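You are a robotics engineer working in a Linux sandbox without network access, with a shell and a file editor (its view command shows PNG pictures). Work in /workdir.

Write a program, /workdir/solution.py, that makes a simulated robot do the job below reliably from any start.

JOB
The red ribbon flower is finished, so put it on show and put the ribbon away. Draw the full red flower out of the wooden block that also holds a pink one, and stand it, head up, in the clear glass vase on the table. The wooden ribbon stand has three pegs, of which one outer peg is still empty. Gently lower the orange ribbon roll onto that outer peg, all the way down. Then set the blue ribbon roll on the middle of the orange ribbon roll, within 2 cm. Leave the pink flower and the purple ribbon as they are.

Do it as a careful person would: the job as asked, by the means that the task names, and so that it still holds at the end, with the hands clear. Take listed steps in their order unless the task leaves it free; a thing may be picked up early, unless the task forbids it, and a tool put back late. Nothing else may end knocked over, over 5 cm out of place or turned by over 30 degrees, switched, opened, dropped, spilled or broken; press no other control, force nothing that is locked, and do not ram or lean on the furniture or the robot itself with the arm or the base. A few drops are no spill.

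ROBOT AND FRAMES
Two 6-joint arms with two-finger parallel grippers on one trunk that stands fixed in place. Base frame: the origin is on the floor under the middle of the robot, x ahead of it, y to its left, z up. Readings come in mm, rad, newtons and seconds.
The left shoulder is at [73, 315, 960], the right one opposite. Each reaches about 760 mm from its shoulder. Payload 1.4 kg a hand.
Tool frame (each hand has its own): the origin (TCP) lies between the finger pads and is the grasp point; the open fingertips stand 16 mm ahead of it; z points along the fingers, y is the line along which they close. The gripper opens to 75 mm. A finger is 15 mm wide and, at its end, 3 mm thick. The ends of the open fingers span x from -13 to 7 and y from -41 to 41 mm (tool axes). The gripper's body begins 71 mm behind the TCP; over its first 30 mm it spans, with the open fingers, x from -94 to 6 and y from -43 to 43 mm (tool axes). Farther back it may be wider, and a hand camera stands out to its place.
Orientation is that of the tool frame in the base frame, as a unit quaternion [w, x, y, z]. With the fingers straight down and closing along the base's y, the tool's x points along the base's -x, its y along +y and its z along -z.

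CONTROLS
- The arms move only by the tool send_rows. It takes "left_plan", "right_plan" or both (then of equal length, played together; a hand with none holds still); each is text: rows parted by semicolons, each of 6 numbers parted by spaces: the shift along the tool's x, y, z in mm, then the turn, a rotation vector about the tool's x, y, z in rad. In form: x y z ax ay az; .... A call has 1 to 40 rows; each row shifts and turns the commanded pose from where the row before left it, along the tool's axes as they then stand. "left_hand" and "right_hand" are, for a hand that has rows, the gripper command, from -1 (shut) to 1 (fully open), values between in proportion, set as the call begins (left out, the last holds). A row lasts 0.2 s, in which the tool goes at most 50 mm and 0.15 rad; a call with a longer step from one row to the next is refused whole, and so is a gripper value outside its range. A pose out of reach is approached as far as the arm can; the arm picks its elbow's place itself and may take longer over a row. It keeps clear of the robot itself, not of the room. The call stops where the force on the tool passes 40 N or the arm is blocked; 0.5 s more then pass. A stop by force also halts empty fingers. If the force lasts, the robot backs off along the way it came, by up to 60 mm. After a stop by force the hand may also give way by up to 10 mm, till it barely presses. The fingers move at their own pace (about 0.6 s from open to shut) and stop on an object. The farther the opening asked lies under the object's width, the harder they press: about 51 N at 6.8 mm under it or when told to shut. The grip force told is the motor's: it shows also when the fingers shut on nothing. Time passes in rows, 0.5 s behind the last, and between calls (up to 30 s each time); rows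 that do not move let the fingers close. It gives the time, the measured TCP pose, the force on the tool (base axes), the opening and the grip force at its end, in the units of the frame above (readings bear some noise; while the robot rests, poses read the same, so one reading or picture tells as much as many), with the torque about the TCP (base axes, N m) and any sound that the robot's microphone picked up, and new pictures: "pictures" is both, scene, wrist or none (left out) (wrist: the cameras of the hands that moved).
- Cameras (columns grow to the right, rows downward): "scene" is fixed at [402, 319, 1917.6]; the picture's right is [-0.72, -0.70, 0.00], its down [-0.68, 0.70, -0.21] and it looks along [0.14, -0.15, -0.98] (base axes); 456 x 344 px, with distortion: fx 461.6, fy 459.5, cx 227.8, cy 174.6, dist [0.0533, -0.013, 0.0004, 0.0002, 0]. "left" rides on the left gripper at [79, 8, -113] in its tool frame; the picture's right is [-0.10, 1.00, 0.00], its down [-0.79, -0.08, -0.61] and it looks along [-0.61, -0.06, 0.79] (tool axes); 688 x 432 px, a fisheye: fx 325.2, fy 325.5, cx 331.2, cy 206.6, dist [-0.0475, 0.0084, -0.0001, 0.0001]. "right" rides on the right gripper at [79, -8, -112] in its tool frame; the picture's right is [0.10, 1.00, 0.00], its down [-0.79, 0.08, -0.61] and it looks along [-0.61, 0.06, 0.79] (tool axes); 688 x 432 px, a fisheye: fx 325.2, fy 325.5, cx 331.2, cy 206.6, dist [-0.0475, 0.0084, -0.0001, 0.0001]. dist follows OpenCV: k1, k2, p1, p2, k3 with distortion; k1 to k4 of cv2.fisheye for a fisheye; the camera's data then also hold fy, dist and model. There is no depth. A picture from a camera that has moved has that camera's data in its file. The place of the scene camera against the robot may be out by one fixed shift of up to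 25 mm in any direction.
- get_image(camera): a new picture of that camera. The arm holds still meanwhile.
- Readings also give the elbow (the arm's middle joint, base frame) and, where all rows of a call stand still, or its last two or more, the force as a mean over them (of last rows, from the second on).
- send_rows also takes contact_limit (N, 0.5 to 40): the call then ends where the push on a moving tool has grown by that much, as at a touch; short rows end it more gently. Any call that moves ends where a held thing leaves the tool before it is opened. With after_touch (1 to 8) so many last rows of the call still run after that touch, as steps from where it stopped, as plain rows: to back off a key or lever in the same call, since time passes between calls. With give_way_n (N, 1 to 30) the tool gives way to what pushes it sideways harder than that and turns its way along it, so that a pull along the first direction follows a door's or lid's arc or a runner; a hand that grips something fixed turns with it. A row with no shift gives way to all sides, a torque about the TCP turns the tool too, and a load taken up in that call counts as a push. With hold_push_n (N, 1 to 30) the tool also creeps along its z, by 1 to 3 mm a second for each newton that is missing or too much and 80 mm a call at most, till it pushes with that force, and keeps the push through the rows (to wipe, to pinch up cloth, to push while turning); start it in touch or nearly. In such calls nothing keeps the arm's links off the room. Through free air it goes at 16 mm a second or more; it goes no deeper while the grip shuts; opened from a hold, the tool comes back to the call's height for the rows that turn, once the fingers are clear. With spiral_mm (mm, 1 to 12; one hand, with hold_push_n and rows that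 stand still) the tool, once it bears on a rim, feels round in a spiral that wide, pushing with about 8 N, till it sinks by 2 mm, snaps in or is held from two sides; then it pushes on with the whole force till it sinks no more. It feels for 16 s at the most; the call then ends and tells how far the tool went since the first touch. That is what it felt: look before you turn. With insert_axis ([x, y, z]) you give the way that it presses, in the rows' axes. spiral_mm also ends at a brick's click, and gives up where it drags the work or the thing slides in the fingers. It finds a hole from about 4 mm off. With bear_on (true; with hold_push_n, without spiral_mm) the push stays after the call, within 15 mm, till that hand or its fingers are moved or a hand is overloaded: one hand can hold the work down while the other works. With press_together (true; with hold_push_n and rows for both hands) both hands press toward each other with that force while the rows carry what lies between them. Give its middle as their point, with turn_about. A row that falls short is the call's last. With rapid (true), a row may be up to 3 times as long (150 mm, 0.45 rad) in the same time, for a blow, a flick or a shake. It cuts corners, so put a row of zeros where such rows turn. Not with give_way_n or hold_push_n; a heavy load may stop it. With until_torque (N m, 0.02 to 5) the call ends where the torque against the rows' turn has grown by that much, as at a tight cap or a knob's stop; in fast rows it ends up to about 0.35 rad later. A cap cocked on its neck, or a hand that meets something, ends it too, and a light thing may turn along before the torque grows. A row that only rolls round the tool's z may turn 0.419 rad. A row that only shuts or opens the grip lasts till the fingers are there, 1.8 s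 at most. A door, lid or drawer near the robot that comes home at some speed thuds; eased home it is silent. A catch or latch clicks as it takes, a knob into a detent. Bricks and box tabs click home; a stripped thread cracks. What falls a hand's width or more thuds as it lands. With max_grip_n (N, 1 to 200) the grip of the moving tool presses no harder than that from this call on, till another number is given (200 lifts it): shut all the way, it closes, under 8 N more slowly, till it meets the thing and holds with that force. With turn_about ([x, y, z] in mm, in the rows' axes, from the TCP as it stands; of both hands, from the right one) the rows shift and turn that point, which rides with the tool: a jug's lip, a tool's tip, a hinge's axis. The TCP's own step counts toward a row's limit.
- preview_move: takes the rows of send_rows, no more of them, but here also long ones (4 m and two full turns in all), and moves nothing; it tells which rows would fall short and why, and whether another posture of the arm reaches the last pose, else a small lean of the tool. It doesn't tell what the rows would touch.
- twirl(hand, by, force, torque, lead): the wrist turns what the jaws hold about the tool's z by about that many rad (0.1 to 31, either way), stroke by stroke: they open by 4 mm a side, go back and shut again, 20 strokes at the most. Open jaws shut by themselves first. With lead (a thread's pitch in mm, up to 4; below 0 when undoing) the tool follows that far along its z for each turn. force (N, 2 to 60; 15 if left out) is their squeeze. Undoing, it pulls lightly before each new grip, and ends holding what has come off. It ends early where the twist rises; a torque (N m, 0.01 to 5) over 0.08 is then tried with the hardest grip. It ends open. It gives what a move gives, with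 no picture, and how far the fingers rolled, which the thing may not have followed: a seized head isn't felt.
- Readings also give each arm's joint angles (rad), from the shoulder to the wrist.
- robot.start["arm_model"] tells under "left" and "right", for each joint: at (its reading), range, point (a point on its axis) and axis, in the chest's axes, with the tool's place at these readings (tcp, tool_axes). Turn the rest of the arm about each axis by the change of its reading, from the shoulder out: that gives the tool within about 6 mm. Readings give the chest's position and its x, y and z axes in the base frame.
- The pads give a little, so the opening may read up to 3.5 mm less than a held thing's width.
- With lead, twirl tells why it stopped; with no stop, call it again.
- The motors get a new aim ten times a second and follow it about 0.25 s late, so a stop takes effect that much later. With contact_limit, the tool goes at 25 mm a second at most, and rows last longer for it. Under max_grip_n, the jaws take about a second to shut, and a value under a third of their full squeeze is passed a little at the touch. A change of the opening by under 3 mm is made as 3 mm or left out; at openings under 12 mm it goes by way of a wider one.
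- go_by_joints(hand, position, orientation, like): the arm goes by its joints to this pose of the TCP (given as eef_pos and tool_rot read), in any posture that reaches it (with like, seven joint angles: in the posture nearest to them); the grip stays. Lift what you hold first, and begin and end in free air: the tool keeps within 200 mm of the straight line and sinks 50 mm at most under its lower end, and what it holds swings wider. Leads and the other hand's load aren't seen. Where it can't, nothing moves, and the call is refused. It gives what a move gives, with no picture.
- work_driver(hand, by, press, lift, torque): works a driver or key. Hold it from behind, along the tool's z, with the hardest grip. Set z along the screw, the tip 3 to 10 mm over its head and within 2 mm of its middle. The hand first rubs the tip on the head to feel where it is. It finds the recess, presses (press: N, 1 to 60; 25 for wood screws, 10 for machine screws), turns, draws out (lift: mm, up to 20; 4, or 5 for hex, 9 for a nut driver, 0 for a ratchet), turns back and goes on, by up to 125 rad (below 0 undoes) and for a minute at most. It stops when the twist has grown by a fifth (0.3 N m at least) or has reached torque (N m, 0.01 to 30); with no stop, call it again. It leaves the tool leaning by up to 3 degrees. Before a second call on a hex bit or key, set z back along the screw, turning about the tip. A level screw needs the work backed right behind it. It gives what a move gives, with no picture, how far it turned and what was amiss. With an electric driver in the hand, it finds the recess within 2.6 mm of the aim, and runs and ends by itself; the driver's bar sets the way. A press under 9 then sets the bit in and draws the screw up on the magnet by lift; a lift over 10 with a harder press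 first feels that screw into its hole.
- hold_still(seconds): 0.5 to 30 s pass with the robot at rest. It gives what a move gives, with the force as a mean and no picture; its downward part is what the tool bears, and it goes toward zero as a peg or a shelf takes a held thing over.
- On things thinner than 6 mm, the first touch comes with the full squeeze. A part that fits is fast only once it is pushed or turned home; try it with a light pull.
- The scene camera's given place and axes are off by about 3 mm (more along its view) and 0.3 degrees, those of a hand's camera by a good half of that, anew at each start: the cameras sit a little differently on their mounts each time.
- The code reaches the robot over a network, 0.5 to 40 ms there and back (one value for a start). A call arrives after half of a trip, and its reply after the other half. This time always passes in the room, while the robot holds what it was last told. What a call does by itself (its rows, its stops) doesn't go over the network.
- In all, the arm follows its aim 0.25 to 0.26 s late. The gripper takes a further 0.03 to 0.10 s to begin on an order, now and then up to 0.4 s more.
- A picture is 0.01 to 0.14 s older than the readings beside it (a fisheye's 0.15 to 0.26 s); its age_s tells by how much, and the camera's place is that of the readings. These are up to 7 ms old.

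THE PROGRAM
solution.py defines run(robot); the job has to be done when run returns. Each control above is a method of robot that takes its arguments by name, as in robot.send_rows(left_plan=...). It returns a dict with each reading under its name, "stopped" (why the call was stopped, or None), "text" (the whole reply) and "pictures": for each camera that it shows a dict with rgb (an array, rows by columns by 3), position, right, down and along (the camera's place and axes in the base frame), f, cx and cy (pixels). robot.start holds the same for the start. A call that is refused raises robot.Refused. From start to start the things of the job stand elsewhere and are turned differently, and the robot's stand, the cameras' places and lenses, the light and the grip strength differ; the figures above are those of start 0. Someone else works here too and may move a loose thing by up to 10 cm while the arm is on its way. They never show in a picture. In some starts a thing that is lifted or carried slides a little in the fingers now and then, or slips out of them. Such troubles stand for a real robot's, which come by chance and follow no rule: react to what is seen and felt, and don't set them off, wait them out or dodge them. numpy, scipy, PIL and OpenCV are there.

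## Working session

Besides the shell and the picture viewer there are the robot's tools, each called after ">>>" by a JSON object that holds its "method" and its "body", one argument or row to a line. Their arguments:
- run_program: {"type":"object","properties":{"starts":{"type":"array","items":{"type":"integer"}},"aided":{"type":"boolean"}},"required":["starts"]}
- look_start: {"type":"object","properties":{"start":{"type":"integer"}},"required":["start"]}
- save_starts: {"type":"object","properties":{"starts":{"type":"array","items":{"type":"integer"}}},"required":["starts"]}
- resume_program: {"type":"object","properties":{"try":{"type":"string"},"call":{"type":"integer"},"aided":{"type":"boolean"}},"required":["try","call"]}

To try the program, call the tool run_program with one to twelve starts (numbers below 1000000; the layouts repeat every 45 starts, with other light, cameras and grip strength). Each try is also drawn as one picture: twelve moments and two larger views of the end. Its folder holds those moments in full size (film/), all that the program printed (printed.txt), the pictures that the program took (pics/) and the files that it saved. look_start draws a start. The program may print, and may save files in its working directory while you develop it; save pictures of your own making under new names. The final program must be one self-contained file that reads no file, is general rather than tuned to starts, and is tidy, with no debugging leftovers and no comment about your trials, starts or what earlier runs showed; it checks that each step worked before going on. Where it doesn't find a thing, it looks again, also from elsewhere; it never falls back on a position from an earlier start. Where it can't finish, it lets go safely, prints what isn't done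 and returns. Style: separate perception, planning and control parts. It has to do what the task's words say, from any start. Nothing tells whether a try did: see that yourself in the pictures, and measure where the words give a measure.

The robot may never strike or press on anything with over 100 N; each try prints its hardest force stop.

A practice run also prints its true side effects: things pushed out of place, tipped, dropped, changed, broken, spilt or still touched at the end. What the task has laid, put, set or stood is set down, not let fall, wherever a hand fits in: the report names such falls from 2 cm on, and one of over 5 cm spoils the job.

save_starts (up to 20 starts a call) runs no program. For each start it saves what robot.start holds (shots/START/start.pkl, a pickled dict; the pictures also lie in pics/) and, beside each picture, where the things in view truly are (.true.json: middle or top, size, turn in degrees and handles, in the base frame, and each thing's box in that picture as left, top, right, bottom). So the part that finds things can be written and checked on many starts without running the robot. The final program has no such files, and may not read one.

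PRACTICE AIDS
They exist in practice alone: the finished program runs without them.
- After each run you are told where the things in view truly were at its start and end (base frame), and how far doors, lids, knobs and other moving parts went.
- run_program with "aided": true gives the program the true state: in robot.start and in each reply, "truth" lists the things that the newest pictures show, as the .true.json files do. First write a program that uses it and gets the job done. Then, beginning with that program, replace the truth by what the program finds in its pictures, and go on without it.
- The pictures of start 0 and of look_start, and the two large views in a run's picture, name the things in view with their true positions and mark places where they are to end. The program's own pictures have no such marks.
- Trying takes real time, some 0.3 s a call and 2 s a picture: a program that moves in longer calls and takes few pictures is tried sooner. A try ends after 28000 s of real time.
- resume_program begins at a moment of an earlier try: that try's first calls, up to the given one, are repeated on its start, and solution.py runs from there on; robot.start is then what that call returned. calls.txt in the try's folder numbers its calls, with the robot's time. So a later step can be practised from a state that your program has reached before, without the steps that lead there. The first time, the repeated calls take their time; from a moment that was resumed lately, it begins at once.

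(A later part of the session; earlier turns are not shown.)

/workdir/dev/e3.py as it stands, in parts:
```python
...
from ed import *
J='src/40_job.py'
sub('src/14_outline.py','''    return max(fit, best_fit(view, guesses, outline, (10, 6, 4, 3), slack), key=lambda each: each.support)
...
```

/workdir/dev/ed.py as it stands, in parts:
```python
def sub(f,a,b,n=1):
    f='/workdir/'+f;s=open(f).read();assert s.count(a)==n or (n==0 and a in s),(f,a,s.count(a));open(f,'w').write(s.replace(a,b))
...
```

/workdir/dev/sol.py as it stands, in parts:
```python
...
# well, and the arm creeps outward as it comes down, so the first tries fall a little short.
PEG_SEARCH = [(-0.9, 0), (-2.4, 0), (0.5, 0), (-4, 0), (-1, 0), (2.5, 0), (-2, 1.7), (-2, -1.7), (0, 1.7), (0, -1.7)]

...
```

```bash
cd /workdir/dev; python - <<'EOF'
from ed import *
sub('src/40_job.py','[(-0.9, 0), (-2.4, 0), (0.5, 0), (-4, 0), (-1, 0), (2.5, 0), (-2, 1.7), (-2, -1.7), (0, 1.7), (0, -1.7)]','[(-0.9, 0), (-3, 0), (0.3, 0), (-4.6, 0), (-1.8, 0), (2.2, 0), (-2, 1.7), (-2, -1.7), (0, 1.7), (0, -1.7)]')
EOF
./build.sh; cd ..; export OMP_NUM_THREADS=1; python dev/replay.py 028_start84; awk 'length>120' dev/sol.py; cat src/12_search.py; cp dev/sol.py dev/safe_solution.py
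```

```text
replayed 142 of 142
# ----------------------------------------------------------------------------
# Perception: finding things on level planes
# ----------------------------------------------------------------------------

# The middle and the half sides of the patch that is searched, and the side of its cells.
WORKSPACE = (np.array([560.0, 40.0]), np.array([340.0, 620.0]))
CELL = 2.0


class Plane:
    """A level patch at some height, onto which a view's images are laid."""

    def __init__(self, view, height, near=None, span=None):
        middle, half = WORKSPACE if near is None else (near[:2], (span, span))
        x, y = (np.arange(m - h, m + h, CELL) for m, h in zip(middle, half))
        self.points = np.stack([*np.meshgrid(x, y, indexing="ij"), np.full((len(x), len(y)), TABLE_Z + height)], -1)
        self.pixels = view.project(self.points)
        self.seen = view.inside(self.pixels).astype(np.float32)

    def lay(self, image):
        return read_pixels(image, self.pixels) * self.seen

    def within(self, point, distance):
        return np.hypot(*(self.points[..., :2] - point[:2]).transpose(2, 0, 1)) < distance

    def best(self, score):
        """The point of the highest score, on the table, and that score."""
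        cell = np.unravel_index(np.argmax(score), score.shape)
        return at_height(self.points[cell], TABLE_Z), float(score[cell])


def ring_mean(image, inner, outer):
    """For each cell of a plane, the image's mean between these distances from it."""
    steps = np.arange(-int(outer / CELL) - 1, int(outer / CELL) + 2) * CELL
    radius = np.hypot(*np.meshgrid(steps, steps))
    ring = (radius >= inner) & (radius <= outer)
    return cv2.filter2D(image, -1, (ring / ring.sum()).astype(np.float32), borderType=cv2.BORDER_CONSTANT)


def find_roll(view, name, height=ROLL_HEIGHT, near=None, span=None):
    """Where a ring of this colour lies round a white core, or None."""
    plane = Plane(view, height, near, span)
    colour, white = plane.lay(view.colour(name)), plane.lay(view.colour("white"))
    ring = np.minimum(ring_mean(colour, 21, 28), 0.6) / 0.6
    core = ring_mean(white, 8, 17) * (1 - ring_mean(colour, 0, 17))
    grey = plane.lay(view.grey)
    hole = ramp(1 - ring_mean(grey, 0, 4) / np.maximum(ring_mean(grey, 9, 16), 0.1), 0.03, 0.3)
    at, score = plane.best(ring * core ** 2 * hole * (1 - ring_mean(colour, 40, 48)))
    return at if score > 0.25 else None


def find_head(view, name, near=None, span=None):
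    """The place on the table under a flower's head of this colour, or None."""
    plane = Plane(view, FOOT_HEIGHT + STEM_LENGTH + HEAD_HEIGHT / 2, near, span)
    colour = plane.lay(view.colour(name))
    at, score = plane.best(ring_mean(colour, 8, 38) - 0.5 * ring_mean(colour, 50, 62))
    return at if score > 0.3 else None


def find_head_over_vase(view, vase):
    """The place on the table under the head of a red flower that leans in the vase, or None."""
    heads = vase + heading(np.linspace(0, 2 * np.pi, 24, endpoint=False)) * LEANING_HEAD[0] + UP * LEANING_HEAD[1]
    ball = np.array(list(product((-14, 0, 14), repeat=3)))
    scores = view.sample(view.colour("red"), heads[:, None] + ball).mean(1)
    return at_height(heads[np.argmax(scores)], TABLE_Z) if scores.max() > 0.4 else None


def find_board(view, image, outline, half, height, near, span):
    """The pose of the board, with its middle within span of near, that the image fills best, or None."""
    plane = Plane(view, height, near, span + half[0] + 30)
    filled = plane.lay(image)
    layers = np.dstack([filled, plane.seen - filled, plane.within(near, span)]).astype(np.float32)
    middle = (np.array(filled.shape[::-1]) - 1) / 2
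    inner, outer = (tuple(np.int32(size[::-1] / CELL) * 2 + 1) for size in (half, half + 18))
    found = []
    for degrees in range(0, 180, 3):
        spin = cv2.getRotationMatrix2D(tuple(middle), degrees, 1)
        spun = cv2.warpAffine(layers, spin, filled.shape[::-1], flags=cv2.INTER_LINEAR | cv2.WARP_INVERSE_MAP)
        under, round_it = (cv2.boxFilter(spun, -1, size, normalize=False) for size in (inner, outer))
        border = (round_it - under)[..., 0] / (np.prod(outer) - np.prod(inner))
        score = (under[..., 0] - 0.3 * under[..., 1]) / np.prod(inner) - 0.5 * border - (spun[..., 2] < 0.5)
        _, best, _, cell = cv2.minMaxLoc(score)
        found.append((best, degrees, spin @ [*cell, 1]))
    score, degrees, cell = max(found, key=lambda each: each[0])
    if score < 0.25:
        return None
    guess = Pose(at_height(plane.points[0, 0, :2] + cell[::-1] * CELL, TABLE_Z), turn(UP * np.radians(degrees)))
    fit = fit_outline(view, guess, outline, (4, 3, 2.5), free_play(5, 0.003, 0.05))
    return Pose(guess.at, on_table(fit).axes)


def find_vase(view, near=None, span=None):
    """Where the thin dark ring of the vase's rim shows, or None."""
    plane = Plane(view, VASE_HEIGHT, near, span)
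    if not plane.seen[1:].any():
        return None
    cell_pixels = np.median(np.linalg.norm(np.diff(plane.pixels, axis=0), axis=-1)[plane.seen[1:] > 0])
    grey = plane.lay(cv2.GaussianBlur(view.grey, (0, 0), max(0.5 * cell_pixels, 0.3)))
    plain = plane.lay(view.colour("white"))

    def beyond(image, offset):
        move = np.float32([[1, 0, -offset[1] / CELL], [0, 1, -offset[0] / CELL]])
        return cv2.warpAffine(image, move, image.shape[::-1])

    score, ways = 0, heading(np.linspace(0, 2 * np.pi, 32, endpoint=False))
    for way in ways:
        beside = np.minimum(beyond(grey, way * (VASE_RADIUS - 5)), beyond(grey, way * (VASE_RADIUS + 5)))
        darker = 1 - beyond(grey, way * VASE_RADIUS) / np.maximum(beside, 0.1)
        score = score + ramp(darker, 0, 0.15) * beyond(plain, way * (VASE_RADIUS - 6))
    at, score = plane.best(score / len(ways))
    return at if score > 0.45 else None


def find_stand(view, purple):
    """The stand under the purple roll; its x axis points from the free outer peg to that roll."""
    roll = view.project(purple + UP * (STAND_HEIGHT + ROLL_HEIGHT / 2))
    rim = view.project(purple + UP * (STAND_HEIGHT + ROLL_HEIGHT / 2) + view.axes[:, 0] * 32)
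    wood = cv2.circle(view.colour("wood").copy(), np.int32(roll), int(np.linalg.norm(rim - roll)), 1, -1)
    stand = find_board(view, wood, stand_outline, STAND_HALF, STAND_HEIGHT / 2, purple, PEG_PITCH + 20)
    if stand is not None and stand.axes[:, 0] @ (purple - stand.at) < 0:
        stand = Pose(stand.at, turn(UP * np.pi) @ stand.axes)
    return stand


def survey(view):
    """All things of the job as the scene camera shows them; those not seen are left out."""
    found = {name: find_roll(view, name) for name in ("orange", "blue")}
    found["vase"], found["pink"] = find_vase(view), find_head(view, "pink")
    found["purple"] = find_roll(view, "purple", STAND_HEIGHT + ROLL_HEIGHT)
    if found["purple"] is not None:
        found["stand"] = find_stand(view, found["purple"])
    if found["pink"] is not None:
        heads = cv2.dilate(np.maximum(view.colour("pink"), view.colour("red")), np.ones((3, 3)))
        wood = np.maximum(view.colour("wood"), 0.3 * heads)
        block = find_board(view, wood, block_outline, BLOCK_HALF, BLOCK_HEIGHT / 2, found["pink"], BLOCK_HALF[0])
        found["block"] = block
        if block is not None:
            found["red"] = find_head(view, "red", 2 * block.at - found["pink"], 130)
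    return {name: place for name, place in found.items() if place is not None}
```

>>> {"method": "run_program", "body": {
  "starts": [4533,4534,4536,4537,4538,4539,4540,4541,4542,4543]
}}

```text
start 4533: the program ran to its end; ended at 205 s after 143 calls; force stops 0; side effects: none; picture: runs/038_start4533/film.png
truly, at the start (base frame, mm): finished flower middle [621.0, 330.0, 868.0], turned -90.0 degrees; glass vase middle [537.0, 215.0, 825.0], turned -106.0 degrees; ribbon roll middle [491.0, -258.0, 772.0], turned -60.0 degrees; third ribbon stand peg top [630.0, -115.0, 776.0], turned -90.0 degrees; ribbon roll middle [516.0, -35.0, 772.0], turned -5.0 degrees; glued petal middle [451.0, 306.0, 954.0], its own corners [[448.0, 316.0, 948.0], [439.0, 304.0, 963.0], [453.0, 294.0, 963.0], [462.0, 308.0, 950.0]], 82% lying open; finished flower middle [471.0, 330.0, 868.0], turned -90.0 degrees; ribbon end middle [512.0, -245.0, 773.0], its own corners [[511.0, -278.0, 760.0], [488.0, -223.0, 760.0], [488.0, -223.0, 785.0], [511.0, -278.0, 785.0]], 15% lying open; glued petal middle [455.0, 356.0, 954.0], its own corners [[465.0, 353.0, 949.0], [458.0, 368.0, 962.0], [443.0, 361.0, 962.0], [450.0, 346.0, 949.0]], 84% lying open; glued petal middle [476.0, 304.0, 955.0], its own corners [[466.0, 307.0, 950.0], [471.0, 292.0, 964.0], [487.0, 298.0, 965.0], [482.0, 313.0, 951.0]], 81% lying open; glued petal middle [466.0, 350.0, 966.0], its own corners [[474.0, 347.0, 959.0], [473.0, 353.0, 979.0], [457.0, 353.0, 978.0], [458.0, 346.0, 958.0]], 42% lying open; glued petal middle [483.0, 353.0, 955.0], its own corners [[486.0, 342.0, 951.0], [495.0, 355.0, 965.0], [482.0, 365.0, 964.0], [473.0, 352.0, 950.0]], 78% lying open; glued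 petal middle [486.0, 330.0, 967.0], its own corners [[483.0, 322.0, 959.0], [489.0, 322.0, 979.0], [488.0, 338.0, 979.0], [483.0, 338.0, 959.0]], 37% lying open; glued petal middle [495.0, 326.0, 956.0], its own corners [[487.0, 319.0, 950.0], [502.0, 317.0, 965.0], [504.0, 333.0, 966.0], [490.0, 335.0, 950.0]], 80% lying open; flower stand middle [550.0, 330.0, 785.0], turned -90.0 degrees; glued petal middle [589.0, 334.0, 954.0], its own corners [[596.0, 341.0, 949.0], [581.0, 343.0, 963.0], [579.0, 327.0, 962.0], [595.0, 325.0, 949.0]], 83% lying open
truly, at the end (base frame, mm): finished flower middle [549.0, 226.0, 858.0], turned -6.0 degrees; glass vase middle [537.0, 215.0, 825.0], turned -106.0 degrees; ribbon roll middle [632.0, -114.0, 788.0], turned -65.0 degrees; third ribbon stand peg top [631.0, -115.0, 776.0], turned -90.0 degrees; ribbon roll middle [632.0, -116.0, 813.0], turned -18.0 degrees; glued petal middle [439.0, 333.0, 954.0], its own corners [[446.0, 341.0, 949.0], [431.0, 343.0, 963.0], [428.0, 326.0, 962.0], [445.0, 324.0, 949.0]], 85% lying open; glued petal middle [454.0, 356.0, 954.0], its own corners [[465.0, 353.0, 949.0], [458.0, 368.0, 962.0], [443.0, 361.0, 962.0], [450.0, 346.0, 949.0]], 85% lying open; glued petal middle [446.0, 330.0, 965.0], its own corners [[450.0, 338.0, 958.0], [443.0, 338.0, 977.0], [443.0, 322.0, 977.0], [450.0, 322.0, 958.0]], 44% lying open; glued petal middle [466.0, 350.0, 966.0], its own corners [[474.0, 347.0, 959.0], [473.0, 353.0, 979.0], [457.0, 352.0, 978.0], [458.0, 346.0, 958.0]], 42% lying open; glued petal middle [451.0, 306.0, 954.0], its own corners [[448.0, 316.0, 948.0], [439.0, 304.0, 963.0], [453.0, 294.0, 963.0], [462.0, 308.0, 950.0]], 83% lying open; glued petal middle [483.0, 353.0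, 955.0], its own corners [[486.0, 342.0, 951.0], [495.0, 355.0, 965.0], [481.0, 365.0, 964.0], [473.0, 352.0, 950.0]], 78% lying open; glued petal middle [465.0, 311.0, 966.0], its own corners [[457.0, 314.0, 958.0], [456.0, 308.0, 978.0], [472.0, 307.0, 979.0], [474.0, 313.0, 959.0]], 39% lying open; glued petal middle [486.0, 330.0, 967.0], its own corners [[483.0, 322.0, 959.0], [489.0, 322.0, 979.0], [488.0, 338.0, 979.0], [483.0, 338.0, 959.0]], 37% lying open; finished flower middle [470.0, 330.0, 868.0], turned -90.0 degrees; glued petal middle [476.0, 304.0, 955.0], its own corners [[466.0, 307.0, 950.0], [471.0, 292.0, 964.0], [487.0, 298.0, 965.0], [482.0, 313.0, 951.0]], 81% lying open; glued petal middle [495.0, 326.0, 956.0], its own corners [[487.0, 319.0, 950.0], [502.0, 317.0, 965.0], [504.0, 333.0, 966.0], [490.0, 335.0, 950.0]], 80% lying open

start 4534: the program ran to its end; ended at 195 s after 136 calls; force stops 0; side effects: none; picture: runs/038_start4534/film.png
truly, at the start (base frame, mm): finished flower middle [671.0, 280.0, 868.0], turned -90.0 degrees; glass vase middle [617.0, 160.0, 825.0], turned -45.0 degrees; ribbon roll middle [514.0, -217.0, 772.0], turned -76.0 degrees; third ribbon stand peg top [680.0, -165.0, 776.0], turned -90.0 degrees; ribbon roll middle [536.0, -55.0, 772.0], turned -143.0 degrees; glued petal middle [489.0, 283.0, 954.0], its own corners [[496.0, 291.0, 949.0], [481.0, 293.0, 963.0], [479.0, 276.0, 962.0], [495.0, 274.0, 949.0]], 84% lying open; ribbon end middle [538.0, -210.0, 773.0], its own corners [[528.0, -241.0, 760.0], [521.0, -183.0, 760.0], [521.0, -183.0, 785.0], [528.0, -241.0, 785.0]], 15% lying open; glued petal middle [496.0, 280.0, 965.0], its own corners [[500.0, 288.0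, 958.0], [493.0, 288.0, 977.0], [493.0, 272.0, 977.0], [500.0, 272.0, 958.0]], 44% lying open; glued petal middle [505.0, 306.0, 954.0], its own corners [[515.0, 303.0, 949.0], [508.0, 318.0, 962.0], [493.0, 311.0, 962.0], [500.0, 296.0, 949.0]], 84% lying open; glued petal middle [501.0, 256.0, 954.0], its own corners [[498.0, 266.0, 948.0], [489.0, 254.0, 963.0], [503.0, 244.0, 963.0], [512.0, 258.0, 950.0]], 82% lying open; finished flower middle [521.0, 280.0, 868.0], turned -90.0 degrees; glued petal middle [516.0, 300.0, 966.0], its own corners [[524.0, 297.0, 959.0], [523.0, 303.0, 979.0], [507.0, 303.0, 978.0], [508.0, 296.0, 958.0]], 42% lying open; glued petal middle [515.0, 261.0, 966.0], its own corners [[507.0, 264.0, 958.0], [506.0, 258.0, 978.0], [522.0, 257.0, 979.0], [524.0, 263.0, 959.0]], 38% lying open; glued petal middle [526.0, 254.0, 955.0], its own corners [[516.0, 257.0, 950.0], [521.0, 242.0, 964.0], [537.0, 248.0, 965.0], [532.0, 263.0, 951.0]], 81% lying open; glued petal middle [533.0, 303.0, 955.0], its own corners [[536.0, 292.0, 951.0], [545.0, 305.0, 965.0], [532.0, 315.0, 964.0], [523.0, 302.0, 950.0]], 78% lying open; glued petal middle [536.0, 280.0, 967.0], its own corners [[533.0, 272.0, 959.0], [539.0, 272.0, 979.0], [538.0, 288.0, 979.0], [533.0, 288.0, 959.0]], 37% lying open
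truly, at the end (base frame, mm): finished flower middle [631.0, 167.0, 858.0], turned -18.0 degrees; glass vase middle [617.0, 160.0, 825.0], turned -45.0 degrees; ribbon roll middle [684.0, -164.0, 788.0], turned -79.0 degrees; third ribbon stand peg top [683.0, -165.0, 776.0], turned -89.0 degrees; ribbon roll middle [685.0, -165.0, 813.0], turned -161.0 degrees; glued petal middle [504.0, 306.0, 954.0], its own corners [[515.0, 303.0, 949.0], [507.0, 318.0, 962.0], [492.0, 311.0, 962.0], [500.0, 296.0, 949.0]], 84% lying open; glued petal middle [488.0, 283.0, 954.0], its own corners [[496.0, 291.0, 949.0], [480.0, 293.0, 963.0], [478.0, 276.0, 962.0], [494.0, 274.0, 949.0]], 86% lying open; glued petal middle [496.0, 280.0, 965.0], its own corners [[499.0, 288.0, 958.0], [493.0, 288.0, 977.0], [492.0, 272.0, 977.0], [499.0, 272.0, 958.0]], 43% lying open; glued petal middle [515.0, 300.0, 966.0], its own corners [[524.0, 297.0, 959.0], [523.0, 303.0, 979.0], [506.0, 303.0, 978.0], [507.0, 296.0, 958.0]], 41% lying open; glued petal middle [533.0, 303.0, 955.0], its own corners [[536.0, 292.0, 951.0], [545.0, 305.0, 965.0], [531.0, 315.0, 964.0], [523.0, 302.0, 950.0]], 78% lying open; glued petal middle [501.0, 256.0, 954.0], its own corners [[498.0, 266.0, 948.0], [489.0, 254.0, 963.0], [502.0, 244.0, 963.0], [512.0, 258.0, 950.0]], 83% lying open; glued petal middle [515.0, 261.0, 966.0], its own corners [[507.0, 264.0, 958.0], [506.0, 258.0, 978.0], [522.0, 257.0, 979.0], [523.0, 263.0, 959.0]], 38% lying open; glued petal middle [535.0, 280.0, 967.0], its own corners [[532.0, 272.0, 959.0], [538.0, 272.0, 979.0], [538.0, 288.0, 979.0], [532.0, 288.0, 959.0]], 37% lying open; finished flower middle [520.0, 280.0, 868.0], turned -90.0 degrees; glued petal middle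 [526.0, 254.0, 955.0], its own corners [[516.0, 257.0, 950.0], [521.0, 242.0, 964.0], [536.0, 248.0, 965.0], [532.0, 263.0, 951.0]], 81% lying open; glued petal middle [544.0, 276.0, 956.0], its own corners [[537.0, 269.0, 950.0], [551.0, 267.0, 965.0], [553.0, 283.0, 966.0], [539.0, 285.0, 950.0]], 79% lying open

start 4536: the program ran to its end; ended at 217 s after 150 calls; force stops 0; side effects: none; picture: runs/038_start4536/film.png
truly, at the start (base frame, mm): finished flower middle [671.0, 280.0, 868.0], turned -90.0 degrees; glass vase middle [516.0, 103.0, 825.0], turned -84.0 degrees; ribbon roll middle [530.0, -272.0, 772.0], turned -95.0 degrees; third ribbon stand peg top [680.0, -165.0, 776.0], turned -90.0 degrees; ribbon roll middle [572.0, -115.0, 772.0], turned 164.0 degrees; glued petal middle [489.0, 283.0, 954.0], its own corners [[496.0, 291.0, 949.0], [481.0, 293.0, 963.0], [479.0, 276.0, 962.0], [495.0, 274.0, 949.0]], 84% lying open; ribbon end middle [555.0, -274.0, 773.0], its own corners [[535.0, -300.0, 760.0], [548.0, -242.0, 760.0], [548.0, -242.0, 785.0], [535.0, -300.0, 785.0]], 16% lying open; glued petal middle [496.0, 280.0, 965.0], its own corners [[500.0, 288.0, 958.0], [493.0, 288.0, 977.0], [493.0, 272.0, 977.0], [500.0, 272.0, 958.0]], 44% lying open; glued petal middle [505.0, 306.0, 954.0], its own corners [[515.0, 303.0, 949.0], [508.0, 318.0, 962.0], [493.0, 311.0, 962.0], [500.0, 296.0, 949.0]], 84% lying open; glued petal middle [501.0, 256.0, 954.0], its own corners [[498.0, 266.0, 948.0], [489.0, 254.0, 963.0], [503.0, 244.0, 963.0], [512.0, 258.0, 950.0]], 82% lying open; finished flower middle [521.0, 280.0, 868.0], turned -90.0 degrees; glued petal middle [516.0, 300.0, 966.0], its own corners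 [[524.0, 297.0, 959.0], [523.0, 303.0, 979.0], [507.0, 303.0, 978.0], [508.0, 296.0, 958.0]], 42% lying open; glued petal middle [526.0, 254.0, 955.0], its own corners [[516.0, 257.0, 950.0], [521.0, 242.0, 964.0], [537.0, 248.0, 965.0], [532.0, 263.0, 951.0]], 81% lying open; glued petal middle [533.0, 303.0, 955.0], its own corners [[536.0, 292.0, 951.0], [545.0, 305.0, 965.0], [532.0, 315.0, 964.0], [523.0, 302.0, 950.0]], 78% lying open; glued petal middle [536.0, 280.0, 967.0], its own corners [[533.0, 272.0, 959.0], [539.0, 272.0, 979.0], [538.0, 288.0, 979.0], [533.0, 288.0, 959.0]], 37% lying open; glued petal middle [545.0, 276.0, 956.0], its own corners [[537.0, 269.0, 950.0], [552.0, 267.0, 965.0], [554.0, 283.0, 966.0], [540.0, 285.0, 950.0]], 80% lying open
truly, at the end (base frame, mm): finished flower middle [532.0, 104.0, 858.0], turned -30.0 degrees; glass vase middle [516.0, 103.0, 825.0], turned -83.0 degrees; ribbon roll middle [683.0, -164.0, 788.0], turned -73.0 degrees; third ribbon stand peg top [682.0, -165.0, 776.0], turned -90.0 degrees; ribbon roll middle [683.0, -166.0, 813.0], turned 158.0 degrees; glued petal middle [489.0, 283.0, 954.0], its own corners [[496.0, 291.0, 949.0], [481.0, 293.0, 963.0], [479.0, 276.0, 962.0], [495.0, 274.0, 949.0]], 84% lying open; glued petal middle [505.0, 306.0, 954.0], its own corners [[515.0, 303.0, 949.0], [508.0, 318.0, 962.0], [493.0, 311.0, 962.0], [500.0, 296.0, 949.0]], 85% lying open; glued petal middle [496.0, 280.0, 965.0], its own corners [[500.0, 288.0, 958.0], [493.0, 288.0, 977.0], [493.0, 272.0, 977.0], [500.0, 272.0, 958.0]], 44% lying open; glued petal middle [516.0, 300.0, 966.0], its own corners [[524.0, 297.0, 959.0], [523.0, 303.0, 979.0], [507.0, 303.0, 978.0], [508.0, 296.0, 958.0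]], 42% lying open; glued petal middle [533.0, 303.0, 955.0], its own corners [[536.0, 292.0, 951.0], [545.0, 305.0, 965.0], [532.0, 315.0, 964.0], [523.0, 302.0, 950.0]], 78% lying open; glued petal middle [501.0, 256.0, 954.0], its own corners [[498.0, 266.0, 948.0], [489.0, 254.0, 963.0], [503.0, 244.0, 963.0], [512.0, 258.0, 950.0]], 82% lying open; glued petal middle [515.0, 261.0, 966.0], its own corners [[507.0, 264.0, 958.0], [506.0, 258.0, 978.0], [522.0, 257.0, 979.0], [524.0, 263.0, 959.0]], 38% lying open; glued petal middle [536.0, 280.0, 967.0], its own corners [[533.0, 272.0, 959.0], [539.0, 272.0, 979.0], [538.0, 288.0, 979.0], [533.0, 288.0, 959.0]], 37% lying open; finished flower middle [521.0, 280.0, 868.0], turned -90.0 degrees; glued petal middle [526.0, 254.0, 955.0], its own corners [[516.0, 257.0, 950.0], [521.0, 242.0, 964.0], [537.0, 248.0, 965.0], [532.0, 263.0, 951.0]], 81% lying open; glued petal middle [545.0, 276.0, 956.0], its own corners [[537.0, 269.0, 950.0], [552.0, 267.0, 965.0], [554.0, 283.0, 966.0], [540.0, 285.0, 950.0]], 80% lying open

start 4537: the program ran to its end; ended at 208 s after 135 calls; force stops 0; side effects: none; picture: runs/038_start4537/film.png
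truly, at the start (base frame, mm): finished flower middle [521.0, 330.0, 868.0], turned -90.0 degrees; glass vase middle [407.0, 166.0, 825.0], turned 20.0 degrees; ribbon roll middle [466.0, -235.0, 772.0], turned 18.0 degrees; third ribbon stand peg top [530.0, -115.0, 776.0], turned -90.0 degrees; ribbon roll middle [394.0, -12.0, 772.0], turned -90.0 degrees; ribbon end middle [458.0, -212.0, 773.0], its own corners [[489.0, -219.0, 760.0], [431.0, -230.0, 760.0], [431.0, -230.0, 785.0], [489.0, -219.0, 785.0]], 14% lying open; glued petal middle [355.0, 356.0, 954.0], its own corners [[365.0, 353.0, 949.0], [358.0, 368.0, 962.0], [343.0, 361.0, 962.0], [350.0, 346.0, 949.0]], 84% lying open; glued petal middle [383.0, 353.0, 955.0], its own corners [[386.0, 342.0, 951.0], [395.0, 355.0, 965.0], [382.0, 365.0, 964.0], [373.0, 352.0, 950.0]], 78% lying open; glued petal middle [366.0, 350.0, 966.0], its own corners [[374.0, 347.0, 959.0], [373.0, 353.0, 979.0], [357.0, 353.0, 978.0], [358.0, 346.0, 958.0]], 42% lying open; finished flower middle [371.0, 330.0, 868.0], turned -90.0 degrees; glued petal middle [339.0, 333.0, 954.0], its own corners [[346.0, 341.0, 949.0], [331.0, 343.0, 963.0], [329.0, 326.0, 962.0], [345.0, 324.0, 949.0]], 84% lying open; glued petal middle [346.0, 330.0, 965.0], its own corners [[350.0, 338.0, 958.0], [343.0, 338.0, 977.0], [343.0, 322.0, 977.0], [350.0, 322.0, 958.0]], 44% lying open; glued petal middle [386.0, 330.0, 967.0], its own corners [[383.0, 322.0, 959.0], [389.0, 322.0, 979.0], [388.0, 338.0, 979.0], [383.0, 338.0, 959.0]], 37% lying open; glued petal middle [395.0, 326.0, 956.0], its own corners [[387.0, 319.0, 950.0], [402.0, 317.0, 965.0], [404.0, 333.0, 966.0], [390.0, 335.0, 950.0]], 80% lying open; glued petal middle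 [351.0, 306.0, 954.0], its own corners [[348.0, 316.0, 948.0], [339.0, 304.0, 963.0], [353.0, 294.0, 963.0], [362.0, 308.0, 950.0]], 82% lying open; glued petal middle [365.0, 311.0, 966.0], its own corners [[357.0, 314.0, 958.0], [356.0, 308.0, 978.0], [372.0, 307.0, 979.0], [374.0, 313.0, 959.0]], 38% lying open
truly, at the end (base frame, mm): finished flower middle [423.0, 171.0, 858.0], turned 1.0 degrees; glass vase middle [407.0, 166.0, 825.0], turned 20.0 degrees; ribbon roll middle [530.0, -116.0, 788.0], turned 103.0 degrees; third ribbon stand peg top [531.0, -115.0, 776.0], turned -90.0 degrees; ribbon roll middle [529.0, -116.0, 813.0], turned -58.0 degrees; glued petal middle [354.0, 356.0, 954.0], its own corners [[365.0, 353.0, 949.0], [358.0, 368.0, 962.0], [343.0, 361.0, 962.0], [350.0, 346.0, 949.0]], 86% lying open; glued petal middle [339.0, 333.0, 954.0], its own corners [[346.0, 341.0, 949.0], [331.0, 343.0, 963.0], [328.0, 326.0, 962.0], [345.0, 324.0, 949.0]], 85% lying open; glued petal middle [366.0, 350.0, 966.0], its own corners [[374.0, 347.0, 959.0], [373.0, 353.0, 979.0], [357.0, 352.0, 978.0], [358.0, 346.0, 958.0]], 42% lying open; glued petal middle [346.0, 330.0, 965.0], its own corners [[350.0, 338.0, 958.0], [343.0, 338.0, 977.0], [343.0, 322.0, 977.0], [350.0, 322.0, 958.0]], 44% lying open; glued petal middle [383.0, 353.0, 955.0], its own corners [[386.0, 342.0, 951.0], [395.0, 355.0, 965.0], [381.0, 364.0, 964.0], [373.0, 352.0, 950.0]], 78% lying open; glued petal middle [351.0, 306.0, 954.0], its own corners [[348.0, 316.0, 948.0], [339.0, 304.0, 963.0], [353.0, 294.0, 963.0], [362.0, 308.0, 950.0]], 83% lying open; glued petal middle [386.0, 330.0, 967.0], its own corners [[383.0, 322.0, 959.0], [389.0, 322.0, 979.0], [388.0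, 338.0, 979.0], [383.0, 338.0, 959.0]], 37% lying open; glued petal middle [365.0, 311.0, 966.0], its own corners [[357.0, 314.0, 958.0], [356.0, 308.0, 978.0], [372.0, 307.0, 979.0], [374.0, 313.0, 959.0]], 39% lying open; glued petal middle [394.0, 326.0, 956.0], its own corners [[387.0, 319.0, 950.0], [402.0, 317.0, 965.0], [404.0, 333.0, 966.0], [390.0, 335.0, 950.0]], 80% lying open; glued petal middle [376.0, 304.0, 955.0], its own corners [[366.0, 307.0, 950.0], [371.0, 292.0, 964.0], [386.0, 298.0, 965.0], [382.0, 313.0, 951.0]], 81% lying open; finished flower middle [370.0, 330.0, 868.0], turned -90.0 degrees

start 4538: the program ran to its end; ended at 211 s after 140 calls; force stops 0; side effects: none; picture: runs/038_start4538/film.png
truly, at the start (base frame, mm): finished flower middle [521.0, 330.0, 868.0], turned -90.0 degrees; glass vase middle [426.0, 190.0, 825.0], turned -26.0 degrees; ribbon roll middle [415.0, -87.0, 772.0], turned -164.0 degrees; third ribbon stand peg top [530.0, -115.0, 776.0], turned -90.0 degrees; ribbon roll middle [443.0, 5.0, 772.0], turned -94.0 degrees; ribbon end middle [423.0, -110.0, 773.0], its own corners [[391.0, -102.0, 760.0], [449.0, -93.0, 760.0], [449.0, -93.0, 785.0], [391.0, -102.0, 785.0]], 15% lying open; glued petal middle [355.0, 356.0, 954.0], its own corners [[365.0, 353.0, 949.0], [358.0, 368.0, 962.0], [343.0, 361.0, 962.0], [350.0, 346.0, 949.0]], 84% lying open; glued petal middle [383.0, 353.0, 955.0], its own corners [[386.0, 342.0, 951.0], [395.0, 355.0, 965.0], [382.0, 365.0, 964.0], [373.0, 352.0, 950.0]], 78% lying open; glued petal middle [366.0, 350.0, 966.0], its own corners [[374.0, 347.0, 959.0], [373.0, 353.0, 979.0], [357.0, 353.0, 978.0], [358.0, 346.0, 958.0]], 42%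 lying open; glued petal middle [339.0, 333.0, 954.0], its own corners [[346.0, 341.0, 949.0], [331.0, 343.0, 963.0], [329.0, 326.0, 962.0], [345.0, 324.0, 949.0]], 84% lying open; finished flower middle [371.0, 330.0, 868.0], turned -90.0 degrees; glued petal middle [346.0, 330.0, 965.0], its own corners [[350.0, 338.0, 958.0], [343.0, 338.0, 977.0], [343.0, 322.0, 977.0], [350.0, 322.0, 958.0]], 44% lying open; glued petal middle [386.0, 330.0, 967.0], its own corners [[383.0, 322.0, 959.0], [389.0, 322.0, 979.0], [388.0, 338.0, 979.0], [383.0, 338.0, 959.0]], 37% lying open; glued petal middle [395.0, 326.0, 956.0], its own corners [[387.0, 319.0, 950.0], [402.0, 317.0, 965.0], [404.0, 333.0, 966.0], [390.0, 335.0, 950.0]], 80% lying open; sponge middle [645.0, -280.0, 776.0]; glued petal middle [351.0, 306.0, 954.0], its own corners [[348.0, 316.0, 948.0], [339.0, 304.0, 963.0], [353.0, 294.0, 963.0], [362.0, 308.0, 950.0]], 82% lying open
truly, at the end (base frame, mm): finished flower middle [437.0, 202.0, 858.0], turned 0.0 degrees; glass vase middle [426.0, 190.0, 825.0], turned -26.0 degrees; ribbon roll middle [532.0, -115.0, 788.0], turned 131.0 degrees; third ribbon stand peg top [530.0, -115.0, 776.0], turned -90.0 degrees; ribbon roll middle [531.0, -114.0, 813.0], turned -59.0 degrees; glued petal middle [355.0, 356.0, 954.0], its own corners [[365.0, 353.0, 949.0], [358.0, 368.0, 962.0], [343.0, 361.0, 962.0], [350.0, 346.0, 949.0]], 84% lying open; glued petal middle [339.0, 333.0, 954.0], its own corners [[346.0, 341.0, 949.0], [331.0, 343.0, 963.0], [329.0, 326.0, 962.0], [345.0, 324.0, 949.0]], 85% lying open; glued petal middle [366.0, 350.0, 966.0], its own corners [[374.0, 347.0, 959.0], [373.0, 353.0, 979.0], [357.0, 353.0, 978.0], [358.0, 346.0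, 958.0]], 42% lying open; glued petal middle [346.0, 330.0, 965.0], its own corners [[350.0, 338.0, 958.0], [343.0, 338.0, 977.0], [343.0, 322.0, 977.0], [350.0, 322.0, 958.0]], 44% lying open; glued petal middle [383.0, 353.0, 955.0], its own corners [[386.0, 342.0, 951.0], [395.0, 355.0, 965.0], [382.0, 365.0, 964.0], [373.0, 352.0, 950.0]], 78% lying open; glued petal middle [351.0, 306.0, 954.0], its own corners [[348.0, 316.0, 948.0], [339.0, 304.0, 963.0], [353.0, 294.0, 963.0], [362.0, 308.0, 950.0]], 82% lying open; glued petal middle [386.0, 330.0, 967.0], its own corners [[383.0, 322.0, 959.0], [389.0, 322.0, 979.0], [388.0, 338.0, 979.0], [383.0, 338.0, 959.0]], 37% lying open; glued petal middle [365.0, 311.0, 966.0], its own corners [[357.0, 314.0, 958.0], [356.0, 308.0, 978.0], [372.0, 307.0, 979.0], [374.0, 313.0, 959.0]], 38% lying open; glued petal middle [395.0, 326.0, 956.0], its own corners [[387.0, 319.0, 950.0], [402.0, 317.0, 965.0], [404.0, 333.0, 966.0], [390.0, 335.0, 950.0]], 80% lying open; finished flower middle [371.0, 330.0, 868.0], turned -90.0 degrees; glued petal middle [376.0, 304.0, 955.0], its own corners [[366.0, 307.0, 950.0], [371.0, 292.0, 964.0], [387.0, 298.0, 965.0], [382.0, 313.0, 951.0]], 81% lying open

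start 4539: the program ran to its end; ended at 199 s after 135 calls; force stops 0; side effects: none; picture: runs/038_start4539/film.png
truly, at the start (base frame, mm): finished flower middle [521.0, 230.0, 868.0], turned -90.0 degrees; glass vase middle [463.0, 87.0, 825.0], turned 0.0 degrees; ribbon roll middle [391.0, -214.0, 772.0], turned 154.0 degrees; third ribbon stand peg top [530.0, -215.0, 776.0], turned -90.0 degrees; ribbon roll middle [437.0, -118.0, 772.0], turned 108.0 degrees; ribbon end middle [381.0, -236.0, 773.0], its own corners [[363.0, -209.0, 760.0], [412.0, -242.0, 760.0], [412.0, -242.0, 785.0], [363.0, -209.0, 785.0]], 15% lying open; glued petal middle [355.0, 256.0, 954.0], its own corners [[365.0, 253.0, 949.0], [358.0, 268.0, 962.0], [343.0, 261.0, 962.0], [350.0, 246.0, 949.0]], 84% lying open; glued petal middle [383.0, 253.0, 955.0], its own corners [[386.0, 242.0, 951.0], [395.0, 255.0, 965.0], [382.0, 265.0, 964.0], [373.0, 252.0, 950.0]], 78% lying open; glued petal middle [366.0, 250.0, 966.0], its own corners [[374.0, 247.0, 959.0], [373.0, 253.0, 979.0], [357.0, 253.0, 978.0], [358.0, 246.0, 958.0]], 42% lying open; finished flower middle [371.0, 230.0, 868.0], turned -90.0 degrees; glued petal middle [339.0, 233.0, 954.0], its own corners [[346.0, 241.0, 949.0], [331.0, 243.0, 963.0], [329.0, 226.0, 962.0], [345.0, 224.0, 949.0]], 84% lying open; glued petal middle [395.0, 226.0, 956.0], its own corners [[387.0, 219.0, 950.0], [402.0, 217.0, 965.0], [404.0, 233.0, 966.0], [390.0, 235.0, 950.0]], 80% lying open; glued petal middle [386.0, 230.0, 967.0], its own corners [[383.0, 222.0, 959.0], [389.0, 222.0, 979.0], [388.0, 238.0, 979.0], [383.0, 238.0, 959.0]], 37% lying open; glued petal middle [346.0, 230.0, 965.0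], its own corners [[350.0, 238.0, 958.0], [343.0, 238.0, 977.0], [343.0, 222.0, 977.0], [350.0, 222.0, 958.0]], 44% lying open; glued petal middle [505.0, 256.0, 953.0], its own corners [[515.0, 253.0, 949.0], [508.0, 268.0, 962.0], [493.0, 261.0, 961.0], [500.0, 247.0, 948.0]], 86% lying open; glued petal middle [365.0, 211.0, 966.0], its own corners [[357.0, 214.0, 958.0], [356.0, 208.0, 978.0], [372.0, 207.0, 979.0], [374.0, 213.0, 959.0]], 38% lying open
truly, at the end (base frame, mm): finished flower middle [479.0, 87.0, 858.0], turned -20.0 degrees; glass vase middle [463.0, 87.0, 825.0], turned 0.0 degrees; ribbon roll middle [531.0, -216.0, 788.0], turned 131.0 degrees; third ribbon stand peg top [530.0, -215.0, 776.0], turned -90.0 degrees; ribbon roll middle [530.0, -217.0, 813.0], turned 123.0 degrees; glued petal middle [355.0, 256.0, 954.0], its own corners [[365.0, 253.0, 949.0], [358.0, 268.0, 962.0], [343.0, 261.0, 962.0], [350.0, 246.0, 949.0]], 85% lying open; glued petal middle [366.0, 250.0, 966.0], its own corners [[374.0, 247.0, 959.0], [373.0, 253.0, 979.0], [357.0, 252.0, 978.0], [358.0, 246.0, 958.0]], 42% lying open; glued petal middle [339.0, 233.0, 954.0], its own corners [[346.0, 241.0, 949.0], [331.0, 243.0, 963.0], [329.0, 226.0, 962.0], [345.0, 224.0, 949.0]], 84% lying open; glued petal middle [346.0, 230.0, 965.0], its own corners [[350.0, 238.0, 958.0], [343.0, 238.0, 977.0], [343.0, 222.0, 977.0], [350.0, 222.0, 958.0]], 44% lying open; glued petal middle [383.0, 253.0, 955.0], its own corners [[386.0, 242.0, 951.0], [395.0, 255.0, 965.0], [382.0, 265.0, 964.0], [373.0, 252.0, 950.0]], 78% lying open; glued petal middle [386.0, 230.0, 967.0], its own corners [[383.0, 222.0, 959.0], [389.0, 222.0, 979.0], [388.0, 238.0, 979.0], [383.0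, 238.0, 959.0]], 36% lying open; glued petal middle [365.0, 211.0, 966.0], its own corners [[357.0, 214.0, 958.0], [356.0, 208.0, 978.0], [372.0, 207.0, 979.0], [374.0, 213.0, 959.0]], 39% lying open; glued petal middle [351.0, 206.0, 954.0], its own corners [[348.0, 216.0, 948.0], [339.0, 204.0, 963.0], [353.0, 194.0, 963.0], [362.0, 208.0, 950.0]], 82% lying open; glued petal middle [395.0, 226.0, 956.0], its own corners [[387.0, 219.0, 950.0], [402.0, 217.0, 965.0], [404.0, 233.0, 966.0], [390.0, 235.0, 950.0]], 80% lying open; finished flower middle [371.0, 230.0, 868.0], turned -90.0 degrees; glued petal middle [376.0, 204.0, 955.0], its own corners [[366.0, 207.0, 950.0], [371.0, 192.0, 964.0], [387.0, 198.0, 965.0], [382.0, 213.0, 951.0]], 81% lying open

start 4540: the program ran to its end; ended at 195 s after 134 calls; force stops 0; side effects: none; picture: runs/038_start4540/film.png
truly, at the start (base frame, mm): finished flower middle [571.0, 280.0, 868.0], turned -90.0 degrees; glass vase middle [567.0, 143.0, 825.0], turned -112.0 degrees; ribbon roll middle [432.0, -150.0, 772.0], turned 133.0 degrees; third ribbon stand peg top [580.0, -165.0, 776.0], turned -90.0 degrees; ribbon roll middle [446.0, -42.0, 772.0], turned 149.0 degrees; glued petal middle [405.0, 306.0, 954.0], its own corners [[415.0, 303.0, 949.0], [408.0, 318.0, 962.0], [393.0, 311.0, 962.0], [400.0, 296.0, 949.0]], 84% lying open; finished flower middle [421.0, 280.0, 868.0], turned -90.0 degrees; glued petal middle [433.0, 303.0, 955.0], its own corners [[436.0, 292.0, 951.0], [445.0, 305.0, 965.0], [432.0, 315.0, 964.0], [423.0, 302.0, 950.0]], 78% lying open; glued petal middle [416.0, 300.0, 966.0], its own corners [[424.0, 297.0, 959.0], [423.0, 303.0, 979.0], [407.0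, 303.0, 978.0], [408.0, 296.0, 958.0]], 42% lying open; glued petal middle [389.0, 283.0, 954.0], its own corners [[396.0, 291.0, 949.0], [381.0, 293.0, 963.0], [379.0, 276.0, 962.0], [395.0, 274.0, 949.0]], 84% lying open; glued petal middle [396.0, 280.0, 965.0], its own corners [[400.0, 288.0, 958.0], [393.0, 288.0, 977.0], [393.0, 272.0, 977.0], [400.0, 272.0, 958.0]], 44% lying open; glued petal middle [436.0, 280.0, 967.0], its own corners [[433.0, 272.0, 959.0], [439.0, 272.0, 979.0], [438.0, 288.0, 979.0], [433.0, 288.0, 959.0]], 37% lying open; glued petal middle [445.0, 276.0, 956.0], its own corners [[437.0, 269.0, 950.0], [452.0, 267.0, 965.0], [454.0, 283.0, 966.0], [440.0, 285.0, 950.0]], 80% lying open; glued petal middle [401.0, 256.0, 954.0], its own corners [[398.0, 266.0, 948.0], [389.0, 254.0, 963.0], [403.0, 244.0, 963.0], [412.0, 258.0, 950.0]], 82% lying open; glued petal middle [415.0, 261.0, 966.0], its own corners [[407.0, 264.0, 958.0], [406.0, 258.0, 978.0], [422.0, 257.0, 979.0], [424.0, 263.0, 959.0]], 38% lying open; ribbon end middle [414.0, -167.0, 773.0], its own corners [[408.0, -135.0, 760.0], [442.0, -184.0, 760.0], [442.0, -184.0, 785.0], [408.0, -135.0, 785.0]], 16% lying open
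truly, at the end (base frame, mm): finished flower middle [585.0, 141.0, 858.0], turned -24.0 degrees; glass vase middle [569.0, 143.0, 825.0], turned -112.0 degrees; ribbon roll middle [581.0, -166.0, 788.0], turned 121.0 degrees; third ribbon stand peg top [580.0, -165.0, 776.0], turned -90.0 degrees; ribbon roll middle [580.0, -166.0, 813.0], turned 156.0 degrees; glued petal middle [404.0, 306.0, 954.0], its own corners [[415.0, 303.0, 949.0], [408.0, 318.0, 962.0], [393.0, 311.0, 962.0], [400.0, 296.0, 949.0]], 85% lying open; glued petal middle [389.0, 283.0, 954.0], its own corners [[396.0, 291.0, 949.0], [381.0, 293.0, 963.0], [378.0, 276.0, 962.0], [395.0, 274.0, 949.0]], 86% lying open; glued petal middle [416.0, 300.0, 966.0], its own corners [[424.0, 297.0, 959.0], [423.0, 303.0, 979.0], [407.0, 302.0, 978.0], [408.0, 296.0, 958.0]], 41% lying open; glued petal middle [433.0, 303.0, 955.0], its own corners [[436.0, 292.0, 951.0], [445.0, 305.0, 965.0], [431.0, 314.0, 964.0], [423.0, 302.0, 950.0]], 77% lying open; glued petal middle [401.0, 256.0, 954.0], its own corners [[398.0, 266.0, 948.0], [389.0, 254.0, 963.0], [403.0, 244.0, 963.0], [412.0, 258.0, 950.0]], 83% lying open; glued petal middle [415.0, 261.0, 966.0], its own corners [[407.0, 264.0, 958.0], [406.0, 258.0, 978.0], [422.0, 257.0, 979.0], [424.0, 263.0, 959.0]], 39% lying open; glued petal middle [435.0, 280.0, 967.0], its own corners [[432.0, 272.0, 959.0], [438.0, 272.0, 979.0], [438.0, 288.0, 979.0], [433.0, 288.0, 959.0]], 36% lying open; finished flower middle [420.0, 280.0, 868.0], turned -90.0 degrees; glued petal middle [444.0, 276.0, 956.0], its own corners [[437.0, 269.0, 950.0], [452.0, 267.0, 965.0], [453.0, 283.0, 966.0], [440.0, 285.0, 950.0]], 80% lying open; glued petal middle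 [426.0, 254.0, 955.0], its own corners [[416.0, 257.0, 950.0], [421.0, 242.0, 964.0], [436.0, 248.0, 965.0], [432.0, 263.0, 951.0]], 81% lying open; flower stand middle [500.0, 280.0, 785.0], turned -90.0 degrees

start 4541: the program ran to its end; ended at 227 s after 146 calls; force stops 0; side effects: none; picture: runs/038_start4541/film.png
truly, at the start (base frame, mm): finished flower middle [621.0, 230.0, 868.0], turned -90.0 degrees; glass vase middle [510.0, 120.0, 825.0], turned -14.0 degrees; ribbon roll middle [545.0, -280.0, 772.0], turned -3.0 degrees; third ribbon stand peg top [630.0, -215.0, 776.0], turned -90.0 degrees; ribbon roll middle [495.0, -145.0, 772.0], turned 170.0 degrees; glued petal middle [439.0, 233.0, 954.0], its own corners [[446.0, 241.0, 949.0], [431.0, 243.0, 963.0], [429.0, 226.0, 962.0], [445.0, 224.0, 949.0]], 84% lying open; glued petal middle [455.0, 256.0, 954.0], its own corners [[465.0, 253.0, 949.0], [458.0, 268.0, 962.0], [443.0, 261.0, 962.0], [450.0, 246.0, 949.0]], 84% lying open; glued petal middle [446.0, 230.0, 965.0], its own corners [[450.0, 238.0, 958.0], [443.0, 238.0, 977.0], [443.0, 222.0, 977.0], [450.0, 222.0, 958.0]], 44% lying open; finished flower middle [471.0, 230.0, 868.0], turned -90.0 degrees; glued petal middle [466.0, 250.0, 966.0], its own corners [[474.0, 247.0, 959.0], [473.0, 253.0, 979.0], [457.0, 253.0, 978.0], [458.0, 246.0, 958.0]], 42% lying open; glued petal middle [451.0, 206.0, 954.0], its own corners [[448.0, 216.0, 948.0], [439.0, 204.0, 963.0], [453.0, 194.0, 963.0], [462.0, 208.0, 950.0]], 82% lying open; ribbon end middle [546.0, -255.0, 773.0], its own corners [[572.0, -274.0, 760.0], [514.0, -263.0, 760.0], [514.0, -263.0, 785.0], [572.0, -274.0, 785.0]], 15% lying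 open; glued petal middle [483.0, 253.0, 955.0], its own corners [[486.0, 242.0, 951.0], [495.0, 255.0, 965.0], [482.0, 265.0, 964.0], [473.0, 252.0, 950.0]], 78% lying open; ribbon end middle [470.0, -158.0, 773.0], its own corners [[466.0, -140.0, 760.0], [479.0, -174.0, 760.0], [480.0, -174.0, 785.0], [466.0, -140.0, 785.0]], 18% lying open; glued petal middle [465.0, 211.0, 966.0], its own corners [[457.0, 214.0, 958.0], [456.0, 208.0, 978.0], [472.0, 207.0, 979.0], [474.0, 213.0, 959.0]], 38% lying open; glued petal middle [476.0, 204.0, 955.0], its own corners [[466.0, 207.0, 950.0], [471.0, 192.0, 964.0], [487.0, 198.0, 965.0], [482.0, 213.0, 951.0]], 81% lying open
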